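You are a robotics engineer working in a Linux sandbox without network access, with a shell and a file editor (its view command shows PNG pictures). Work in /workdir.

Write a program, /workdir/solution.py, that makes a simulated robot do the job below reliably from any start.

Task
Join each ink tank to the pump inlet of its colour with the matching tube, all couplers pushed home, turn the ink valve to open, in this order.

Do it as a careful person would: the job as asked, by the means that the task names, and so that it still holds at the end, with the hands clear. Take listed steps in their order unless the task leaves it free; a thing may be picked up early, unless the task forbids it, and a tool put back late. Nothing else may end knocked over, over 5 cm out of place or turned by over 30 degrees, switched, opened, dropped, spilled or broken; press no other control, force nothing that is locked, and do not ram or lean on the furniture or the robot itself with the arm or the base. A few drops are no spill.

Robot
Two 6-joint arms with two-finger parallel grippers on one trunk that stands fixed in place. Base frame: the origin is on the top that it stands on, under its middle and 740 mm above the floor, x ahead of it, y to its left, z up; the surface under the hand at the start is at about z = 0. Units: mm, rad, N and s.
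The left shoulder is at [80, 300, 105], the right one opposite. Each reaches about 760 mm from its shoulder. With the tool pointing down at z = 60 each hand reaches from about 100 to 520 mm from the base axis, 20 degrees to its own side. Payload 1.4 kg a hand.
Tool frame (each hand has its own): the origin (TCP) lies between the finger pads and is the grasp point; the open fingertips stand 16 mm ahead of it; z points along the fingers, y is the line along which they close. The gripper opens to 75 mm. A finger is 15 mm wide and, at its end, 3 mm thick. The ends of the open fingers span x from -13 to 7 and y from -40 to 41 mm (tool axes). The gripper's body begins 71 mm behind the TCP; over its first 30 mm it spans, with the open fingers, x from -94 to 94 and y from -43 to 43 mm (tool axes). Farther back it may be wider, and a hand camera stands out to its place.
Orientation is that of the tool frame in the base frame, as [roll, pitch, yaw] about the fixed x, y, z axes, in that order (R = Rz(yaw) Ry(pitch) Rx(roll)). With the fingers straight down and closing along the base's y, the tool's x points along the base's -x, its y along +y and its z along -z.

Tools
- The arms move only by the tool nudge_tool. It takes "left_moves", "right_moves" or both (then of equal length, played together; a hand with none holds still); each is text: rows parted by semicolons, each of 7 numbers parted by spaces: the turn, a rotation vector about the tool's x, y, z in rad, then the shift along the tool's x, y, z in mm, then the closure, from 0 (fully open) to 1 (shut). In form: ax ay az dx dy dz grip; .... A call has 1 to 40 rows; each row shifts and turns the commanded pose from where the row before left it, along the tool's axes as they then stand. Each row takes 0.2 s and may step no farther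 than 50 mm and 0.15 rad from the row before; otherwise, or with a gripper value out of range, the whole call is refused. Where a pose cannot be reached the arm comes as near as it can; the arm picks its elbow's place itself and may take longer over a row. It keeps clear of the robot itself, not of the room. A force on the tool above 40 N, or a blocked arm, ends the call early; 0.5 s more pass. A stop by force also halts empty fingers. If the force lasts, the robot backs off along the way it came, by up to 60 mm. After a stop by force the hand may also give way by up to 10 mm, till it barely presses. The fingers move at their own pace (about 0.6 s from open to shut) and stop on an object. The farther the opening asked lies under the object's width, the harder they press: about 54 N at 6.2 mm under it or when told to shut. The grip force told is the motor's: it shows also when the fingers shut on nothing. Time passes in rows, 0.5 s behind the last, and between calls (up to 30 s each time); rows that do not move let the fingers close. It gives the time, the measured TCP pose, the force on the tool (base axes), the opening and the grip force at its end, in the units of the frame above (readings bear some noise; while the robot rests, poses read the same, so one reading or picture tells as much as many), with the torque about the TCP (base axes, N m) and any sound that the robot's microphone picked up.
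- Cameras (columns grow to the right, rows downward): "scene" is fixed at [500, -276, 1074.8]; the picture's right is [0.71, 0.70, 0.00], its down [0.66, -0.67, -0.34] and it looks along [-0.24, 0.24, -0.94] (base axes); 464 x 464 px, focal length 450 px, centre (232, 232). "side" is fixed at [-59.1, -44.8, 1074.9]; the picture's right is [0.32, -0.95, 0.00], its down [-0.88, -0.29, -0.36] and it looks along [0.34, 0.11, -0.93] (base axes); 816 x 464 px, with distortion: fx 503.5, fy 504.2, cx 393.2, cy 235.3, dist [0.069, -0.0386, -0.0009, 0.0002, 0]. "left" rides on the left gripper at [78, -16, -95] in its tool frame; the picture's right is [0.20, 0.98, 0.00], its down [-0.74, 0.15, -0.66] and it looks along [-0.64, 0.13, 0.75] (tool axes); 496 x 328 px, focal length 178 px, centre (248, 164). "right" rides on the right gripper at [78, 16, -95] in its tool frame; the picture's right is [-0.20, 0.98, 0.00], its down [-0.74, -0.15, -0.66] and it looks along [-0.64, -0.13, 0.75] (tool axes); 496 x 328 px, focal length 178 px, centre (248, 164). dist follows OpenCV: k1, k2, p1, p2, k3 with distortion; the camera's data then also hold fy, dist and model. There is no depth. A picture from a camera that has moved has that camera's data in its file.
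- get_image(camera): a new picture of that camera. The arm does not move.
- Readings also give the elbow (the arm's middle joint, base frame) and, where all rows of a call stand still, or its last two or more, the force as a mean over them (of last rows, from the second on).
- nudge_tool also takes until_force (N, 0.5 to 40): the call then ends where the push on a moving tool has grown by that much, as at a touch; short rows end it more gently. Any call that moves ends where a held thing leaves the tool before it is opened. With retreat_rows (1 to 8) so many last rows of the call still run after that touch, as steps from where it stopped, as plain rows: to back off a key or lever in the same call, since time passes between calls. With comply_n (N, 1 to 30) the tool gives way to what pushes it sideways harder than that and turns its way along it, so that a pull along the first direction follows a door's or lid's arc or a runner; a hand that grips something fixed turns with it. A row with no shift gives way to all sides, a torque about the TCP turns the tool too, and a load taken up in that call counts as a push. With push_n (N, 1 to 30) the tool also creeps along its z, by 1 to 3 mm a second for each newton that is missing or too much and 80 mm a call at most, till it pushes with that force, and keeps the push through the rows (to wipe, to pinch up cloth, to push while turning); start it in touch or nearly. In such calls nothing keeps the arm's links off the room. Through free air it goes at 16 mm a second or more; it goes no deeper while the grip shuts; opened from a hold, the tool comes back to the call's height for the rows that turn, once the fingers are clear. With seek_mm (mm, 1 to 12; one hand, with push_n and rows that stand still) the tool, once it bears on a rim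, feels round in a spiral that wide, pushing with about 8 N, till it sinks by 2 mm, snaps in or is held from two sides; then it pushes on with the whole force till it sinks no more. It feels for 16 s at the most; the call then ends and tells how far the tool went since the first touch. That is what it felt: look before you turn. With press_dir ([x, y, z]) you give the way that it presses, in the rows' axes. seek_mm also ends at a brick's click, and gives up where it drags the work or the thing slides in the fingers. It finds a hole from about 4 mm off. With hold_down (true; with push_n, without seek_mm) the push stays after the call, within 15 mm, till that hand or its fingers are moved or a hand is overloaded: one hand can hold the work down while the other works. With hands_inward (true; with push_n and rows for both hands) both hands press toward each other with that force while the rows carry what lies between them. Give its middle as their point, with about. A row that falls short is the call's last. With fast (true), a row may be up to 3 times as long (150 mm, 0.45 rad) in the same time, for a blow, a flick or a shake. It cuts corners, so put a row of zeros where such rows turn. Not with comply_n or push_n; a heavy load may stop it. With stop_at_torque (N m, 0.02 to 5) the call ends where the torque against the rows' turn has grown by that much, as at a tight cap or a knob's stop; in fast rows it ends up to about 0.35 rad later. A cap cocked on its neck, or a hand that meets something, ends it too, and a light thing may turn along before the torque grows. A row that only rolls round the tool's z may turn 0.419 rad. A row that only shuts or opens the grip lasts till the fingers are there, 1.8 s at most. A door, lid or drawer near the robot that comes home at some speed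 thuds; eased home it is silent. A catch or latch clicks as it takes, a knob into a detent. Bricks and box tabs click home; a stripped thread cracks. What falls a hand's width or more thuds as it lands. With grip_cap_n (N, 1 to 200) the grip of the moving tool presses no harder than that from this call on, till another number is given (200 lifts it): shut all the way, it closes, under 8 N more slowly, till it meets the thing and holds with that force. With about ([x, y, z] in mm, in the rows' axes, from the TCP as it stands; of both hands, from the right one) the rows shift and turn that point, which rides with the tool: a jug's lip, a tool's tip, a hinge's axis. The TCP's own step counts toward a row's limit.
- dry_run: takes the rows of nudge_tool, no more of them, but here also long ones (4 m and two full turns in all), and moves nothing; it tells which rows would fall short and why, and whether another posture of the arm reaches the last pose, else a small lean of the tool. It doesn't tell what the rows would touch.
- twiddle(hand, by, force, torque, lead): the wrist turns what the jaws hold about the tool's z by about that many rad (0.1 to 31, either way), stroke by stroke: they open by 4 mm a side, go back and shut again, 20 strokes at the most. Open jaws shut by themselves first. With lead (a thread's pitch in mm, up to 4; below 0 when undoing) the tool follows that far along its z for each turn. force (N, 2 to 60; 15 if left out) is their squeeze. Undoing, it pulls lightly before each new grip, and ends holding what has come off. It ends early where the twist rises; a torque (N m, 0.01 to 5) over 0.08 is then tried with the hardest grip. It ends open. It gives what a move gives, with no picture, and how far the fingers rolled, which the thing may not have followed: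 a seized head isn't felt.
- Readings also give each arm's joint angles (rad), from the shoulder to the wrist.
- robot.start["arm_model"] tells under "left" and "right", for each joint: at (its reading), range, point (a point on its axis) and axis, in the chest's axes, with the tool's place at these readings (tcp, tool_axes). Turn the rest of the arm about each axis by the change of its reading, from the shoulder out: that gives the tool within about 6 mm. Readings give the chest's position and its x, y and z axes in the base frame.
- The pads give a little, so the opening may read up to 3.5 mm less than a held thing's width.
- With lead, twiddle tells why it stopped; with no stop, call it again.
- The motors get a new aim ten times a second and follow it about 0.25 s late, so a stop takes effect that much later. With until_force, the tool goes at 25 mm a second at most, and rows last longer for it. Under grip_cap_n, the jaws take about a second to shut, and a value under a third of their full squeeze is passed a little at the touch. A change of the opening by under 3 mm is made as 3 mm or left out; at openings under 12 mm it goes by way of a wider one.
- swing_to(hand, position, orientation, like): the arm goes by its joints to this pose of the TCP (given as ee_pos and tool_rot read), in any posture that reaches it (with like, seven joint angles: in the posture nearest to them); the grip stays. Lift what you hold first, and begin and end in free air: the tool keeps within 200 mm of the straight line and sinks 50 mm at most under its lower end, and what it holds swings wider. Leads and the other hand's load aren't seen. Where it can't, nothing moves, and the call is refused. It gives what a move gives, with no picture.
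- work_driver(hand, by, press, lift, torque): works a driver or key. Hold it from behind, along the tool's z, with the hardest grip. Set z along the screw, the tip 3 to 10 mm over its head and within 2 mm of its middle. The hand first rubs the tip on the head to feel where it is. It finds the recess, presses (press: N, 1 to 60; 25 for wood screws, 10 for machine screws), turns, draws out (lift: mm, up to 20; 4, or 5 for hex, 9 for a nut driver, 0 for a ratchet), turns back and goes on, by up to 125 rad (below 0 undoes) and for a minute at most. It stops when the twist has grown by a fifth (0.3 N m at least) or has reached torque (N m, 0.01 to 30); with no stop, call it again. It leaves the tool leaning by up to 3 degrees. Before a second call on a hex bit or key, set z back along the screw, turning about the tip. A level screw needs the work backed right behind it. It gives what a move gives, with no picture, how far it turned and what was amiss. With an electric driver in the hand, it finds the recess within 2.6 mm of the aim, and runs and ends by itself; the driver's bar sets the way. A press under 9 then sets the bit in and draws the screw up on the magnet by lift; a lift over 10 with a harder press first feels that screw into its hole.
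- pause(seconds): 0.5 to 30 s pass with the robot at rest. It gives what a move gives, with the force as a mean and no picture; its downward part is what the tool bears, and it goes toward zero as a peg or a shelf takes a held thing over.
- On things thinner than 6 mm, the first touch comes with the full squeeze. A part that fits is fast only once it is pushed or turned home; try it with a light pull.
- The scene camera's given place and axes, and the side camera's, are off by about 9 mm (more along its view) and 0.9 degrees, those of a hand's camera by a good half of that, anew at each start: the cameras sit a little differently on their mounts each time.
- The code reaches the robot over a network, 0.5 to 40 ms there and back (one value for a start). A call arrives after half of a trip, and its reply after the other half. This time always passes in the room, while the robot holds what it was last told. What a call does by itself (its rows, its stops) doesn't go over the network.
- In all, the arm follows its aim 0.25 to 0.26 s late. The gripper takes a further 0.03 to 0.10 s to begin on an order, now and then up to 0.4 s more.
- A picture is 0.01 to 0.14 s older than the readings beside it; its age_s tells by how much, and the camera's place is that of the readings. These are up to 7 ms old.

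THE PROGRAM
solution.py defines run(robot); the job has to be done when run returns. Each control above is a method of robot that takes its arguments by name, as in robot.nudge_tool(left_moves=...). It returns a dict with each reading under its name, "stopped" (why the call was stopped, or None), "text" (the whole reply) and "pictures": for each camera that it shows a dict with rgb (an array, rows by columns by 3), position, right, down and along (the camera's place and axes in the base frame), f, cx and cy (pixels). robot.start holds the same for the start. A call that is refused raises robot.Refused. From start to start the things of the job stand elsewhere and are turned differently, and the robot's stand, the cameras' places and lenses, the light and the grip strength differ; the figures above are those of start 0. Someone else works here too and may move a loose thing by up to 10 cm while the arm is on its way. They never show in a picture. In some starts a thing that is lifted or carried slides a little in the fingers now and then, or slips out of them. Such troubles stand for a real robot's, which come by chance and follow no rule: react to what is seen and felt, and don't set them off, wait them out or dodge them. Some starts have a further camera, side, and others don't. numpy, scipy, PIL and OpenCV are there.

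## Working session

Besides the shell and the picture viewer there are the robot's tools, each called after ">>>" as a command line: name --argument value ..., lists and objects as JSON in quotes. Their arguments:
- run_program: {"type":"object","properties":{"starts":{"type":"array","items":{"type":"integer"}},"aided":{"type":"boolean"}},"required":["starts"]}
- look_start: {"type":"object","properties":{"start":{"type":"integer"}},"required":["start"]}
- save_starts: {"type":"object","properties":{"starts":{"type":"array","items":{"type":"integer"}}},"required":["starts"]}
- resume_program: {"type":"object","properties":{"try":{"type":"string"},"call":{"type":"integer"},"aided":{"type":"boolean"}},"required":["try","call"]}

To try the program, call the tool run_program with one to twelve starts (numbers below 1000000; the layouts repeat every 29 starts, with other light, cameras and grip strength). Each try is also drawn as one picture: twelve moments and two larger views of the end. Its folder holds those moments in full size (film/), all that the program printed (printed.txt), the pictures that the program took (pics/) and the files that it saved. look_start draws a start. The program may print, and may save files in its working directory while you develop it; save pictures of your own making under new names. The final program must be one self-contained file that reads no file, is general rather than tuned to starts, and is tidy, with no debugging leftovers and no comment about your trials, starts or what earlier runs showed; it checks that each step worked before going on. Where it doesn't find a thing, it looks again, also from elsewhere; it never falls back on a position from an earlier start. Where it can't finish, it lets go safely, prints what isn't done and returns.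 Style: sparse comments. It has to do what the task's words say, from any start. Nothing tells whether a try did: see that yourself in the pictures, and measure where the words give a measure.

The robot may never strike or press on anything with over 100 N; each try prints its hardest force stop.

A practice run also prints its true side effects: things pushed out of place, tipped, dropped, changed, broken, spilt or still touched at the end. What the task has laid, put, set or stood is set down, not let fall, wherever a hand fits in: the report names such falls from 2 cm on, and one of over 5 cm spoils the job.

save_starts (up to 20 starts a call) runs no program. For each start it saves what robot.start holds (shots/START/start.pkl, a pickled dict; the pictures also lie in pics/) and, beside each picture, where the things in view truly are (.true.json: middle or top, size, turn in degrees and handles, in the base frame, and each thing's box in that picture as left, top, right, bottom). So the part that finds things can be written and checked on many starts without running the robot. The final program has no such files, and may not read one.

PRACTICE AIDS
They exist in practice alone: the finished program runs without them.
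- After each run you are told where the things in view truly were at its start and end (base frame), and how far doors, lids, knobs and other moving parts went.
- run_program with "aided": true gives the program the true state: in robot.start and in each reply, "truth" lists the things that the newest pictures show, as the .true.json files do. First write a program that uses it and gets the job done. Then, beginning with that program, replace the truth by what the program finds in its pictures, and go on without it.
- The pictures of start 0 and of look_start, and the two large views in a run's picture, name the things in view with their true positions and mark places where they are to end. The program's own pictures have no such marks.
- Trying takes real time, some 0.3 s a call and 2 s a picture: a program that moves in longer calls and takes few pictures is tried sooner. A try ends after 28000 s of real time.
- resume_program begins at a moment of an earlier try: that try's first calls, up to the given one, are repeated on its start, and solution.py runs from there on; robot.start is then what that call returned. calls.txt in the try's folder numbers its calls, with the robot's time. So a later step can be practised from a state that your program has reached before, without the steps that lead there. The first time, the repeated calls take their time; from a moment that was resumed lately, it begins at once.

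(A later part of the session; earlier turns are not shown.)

View /workdir/v/a.png

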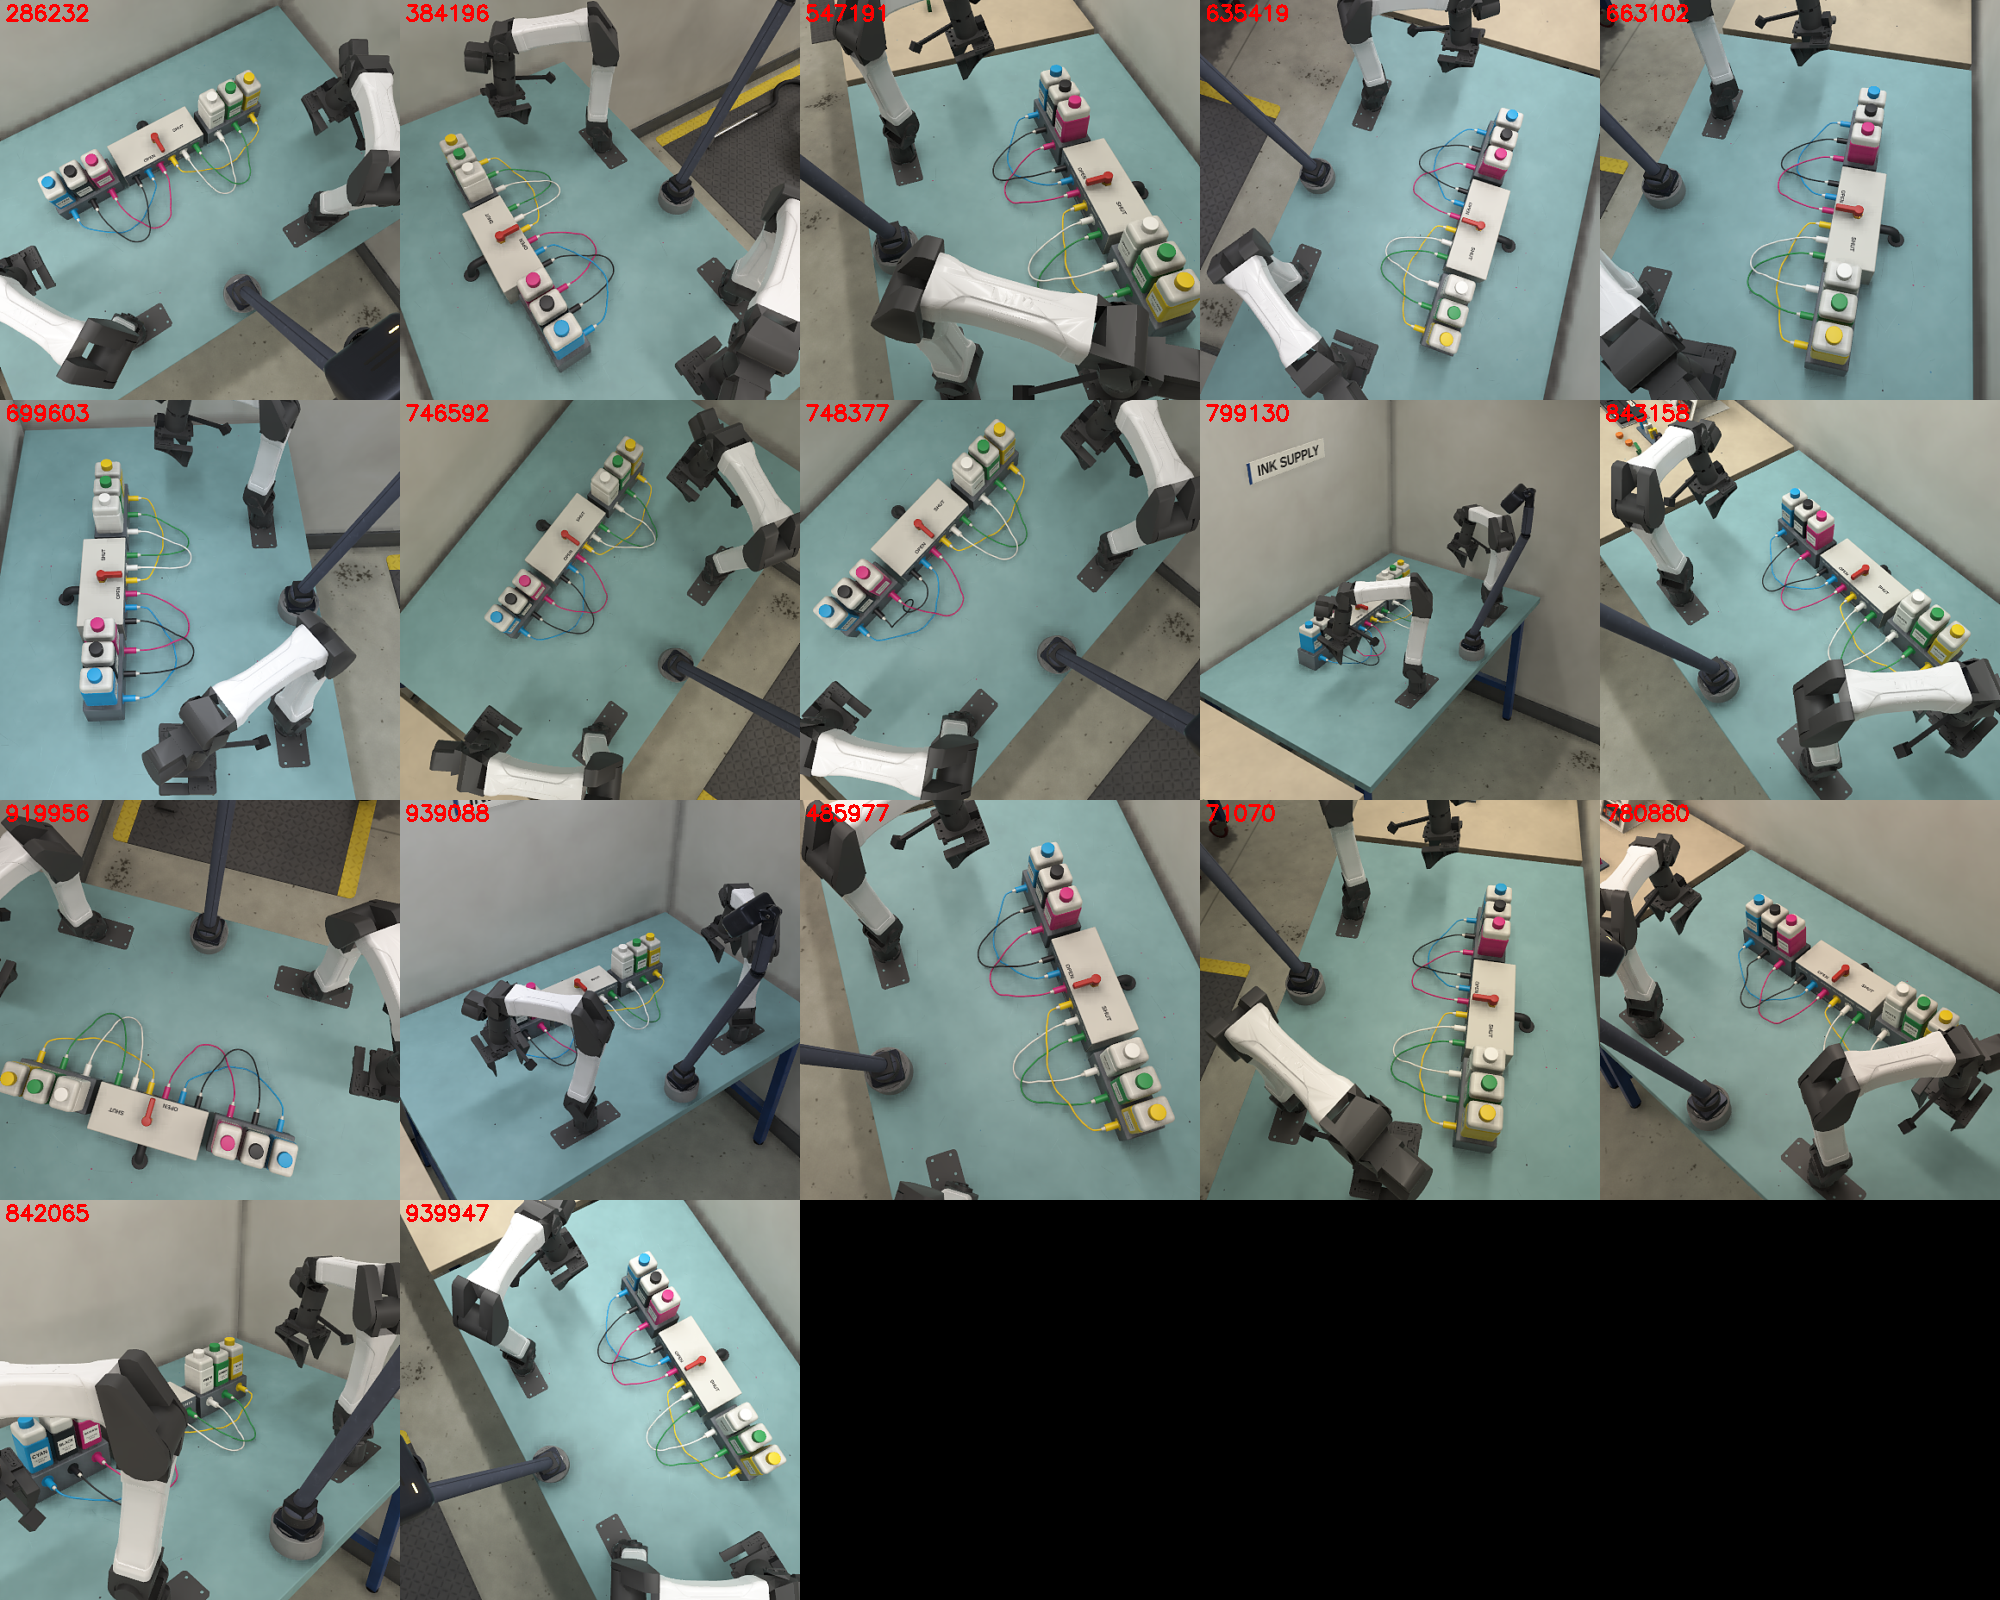

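View /workdir/v/b.png

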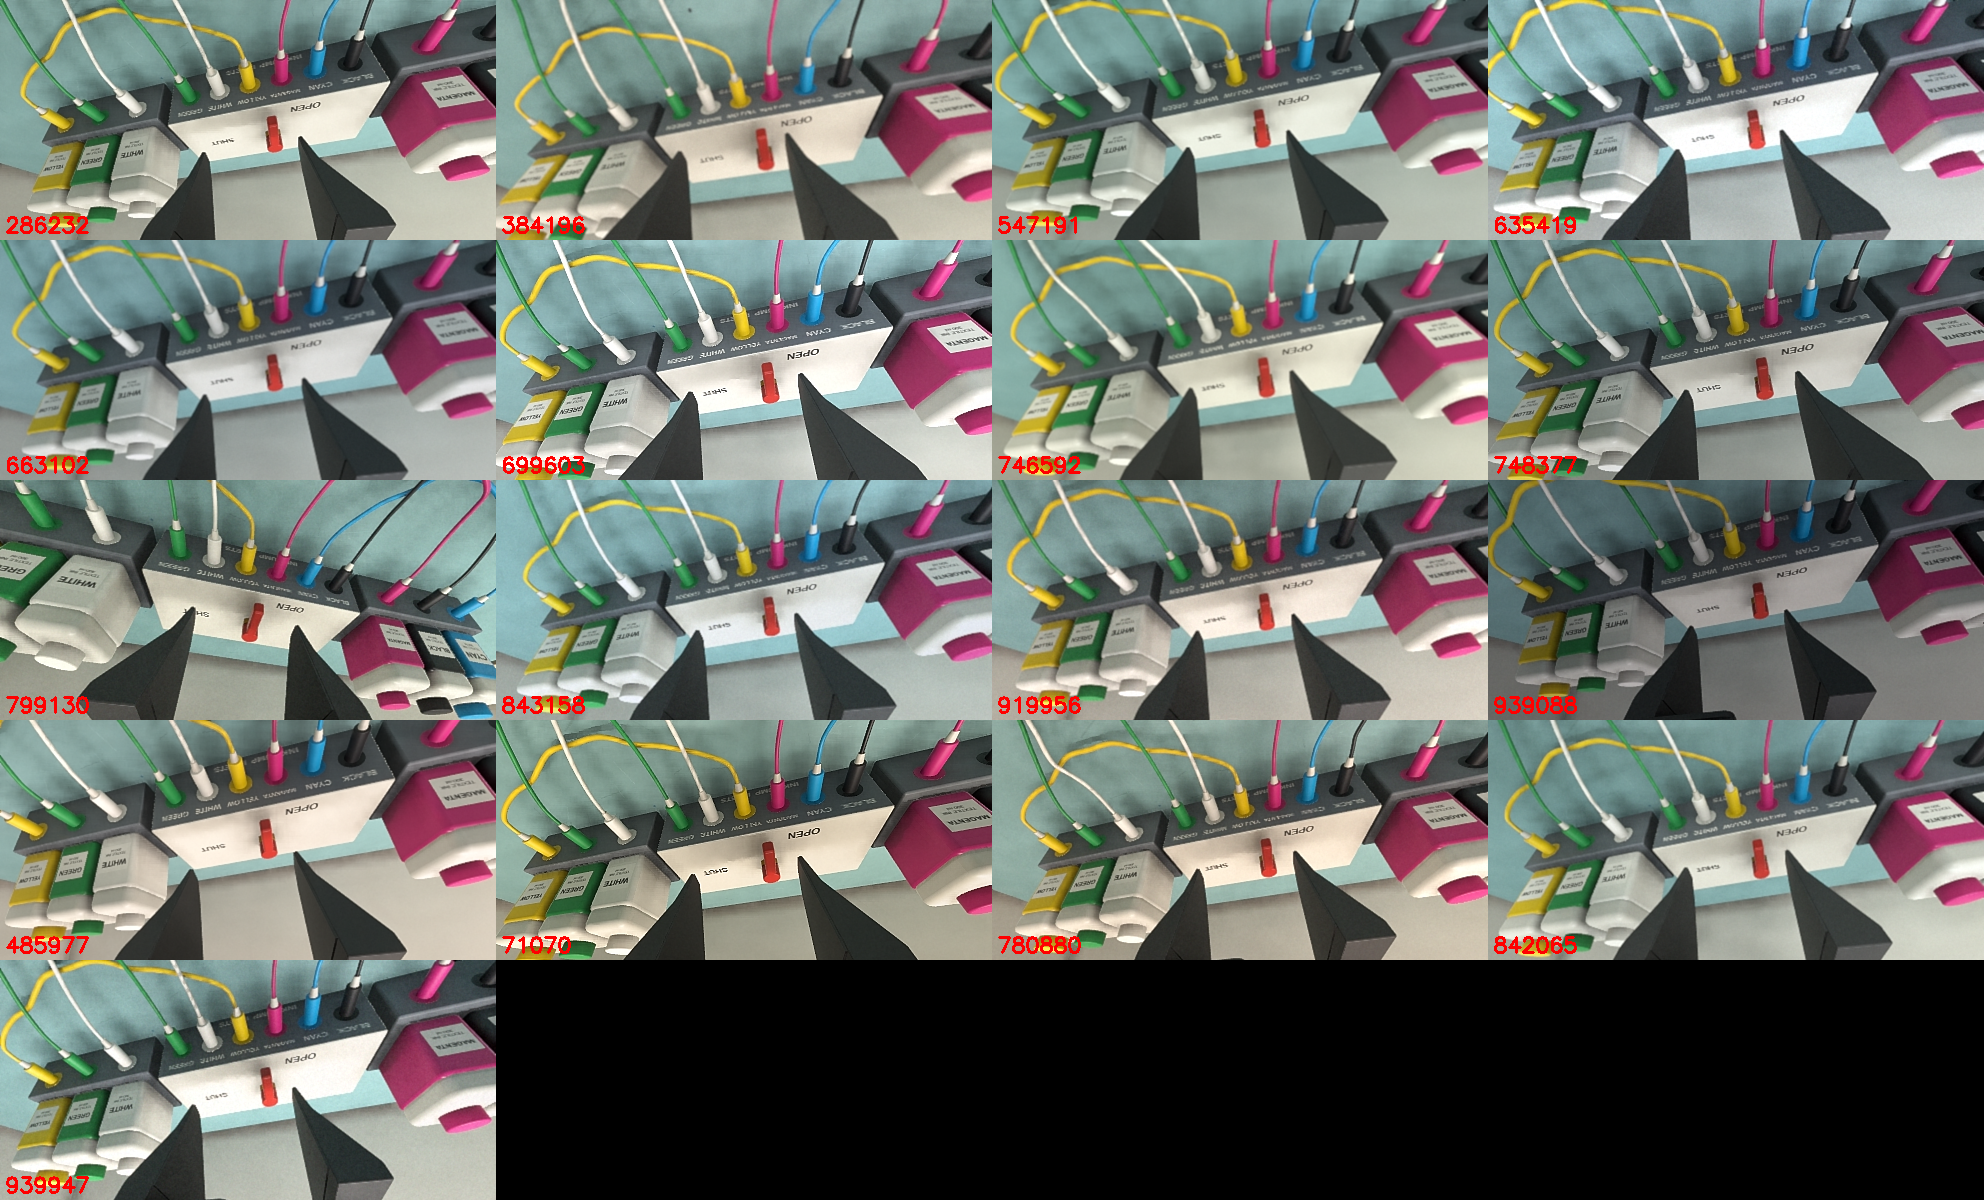

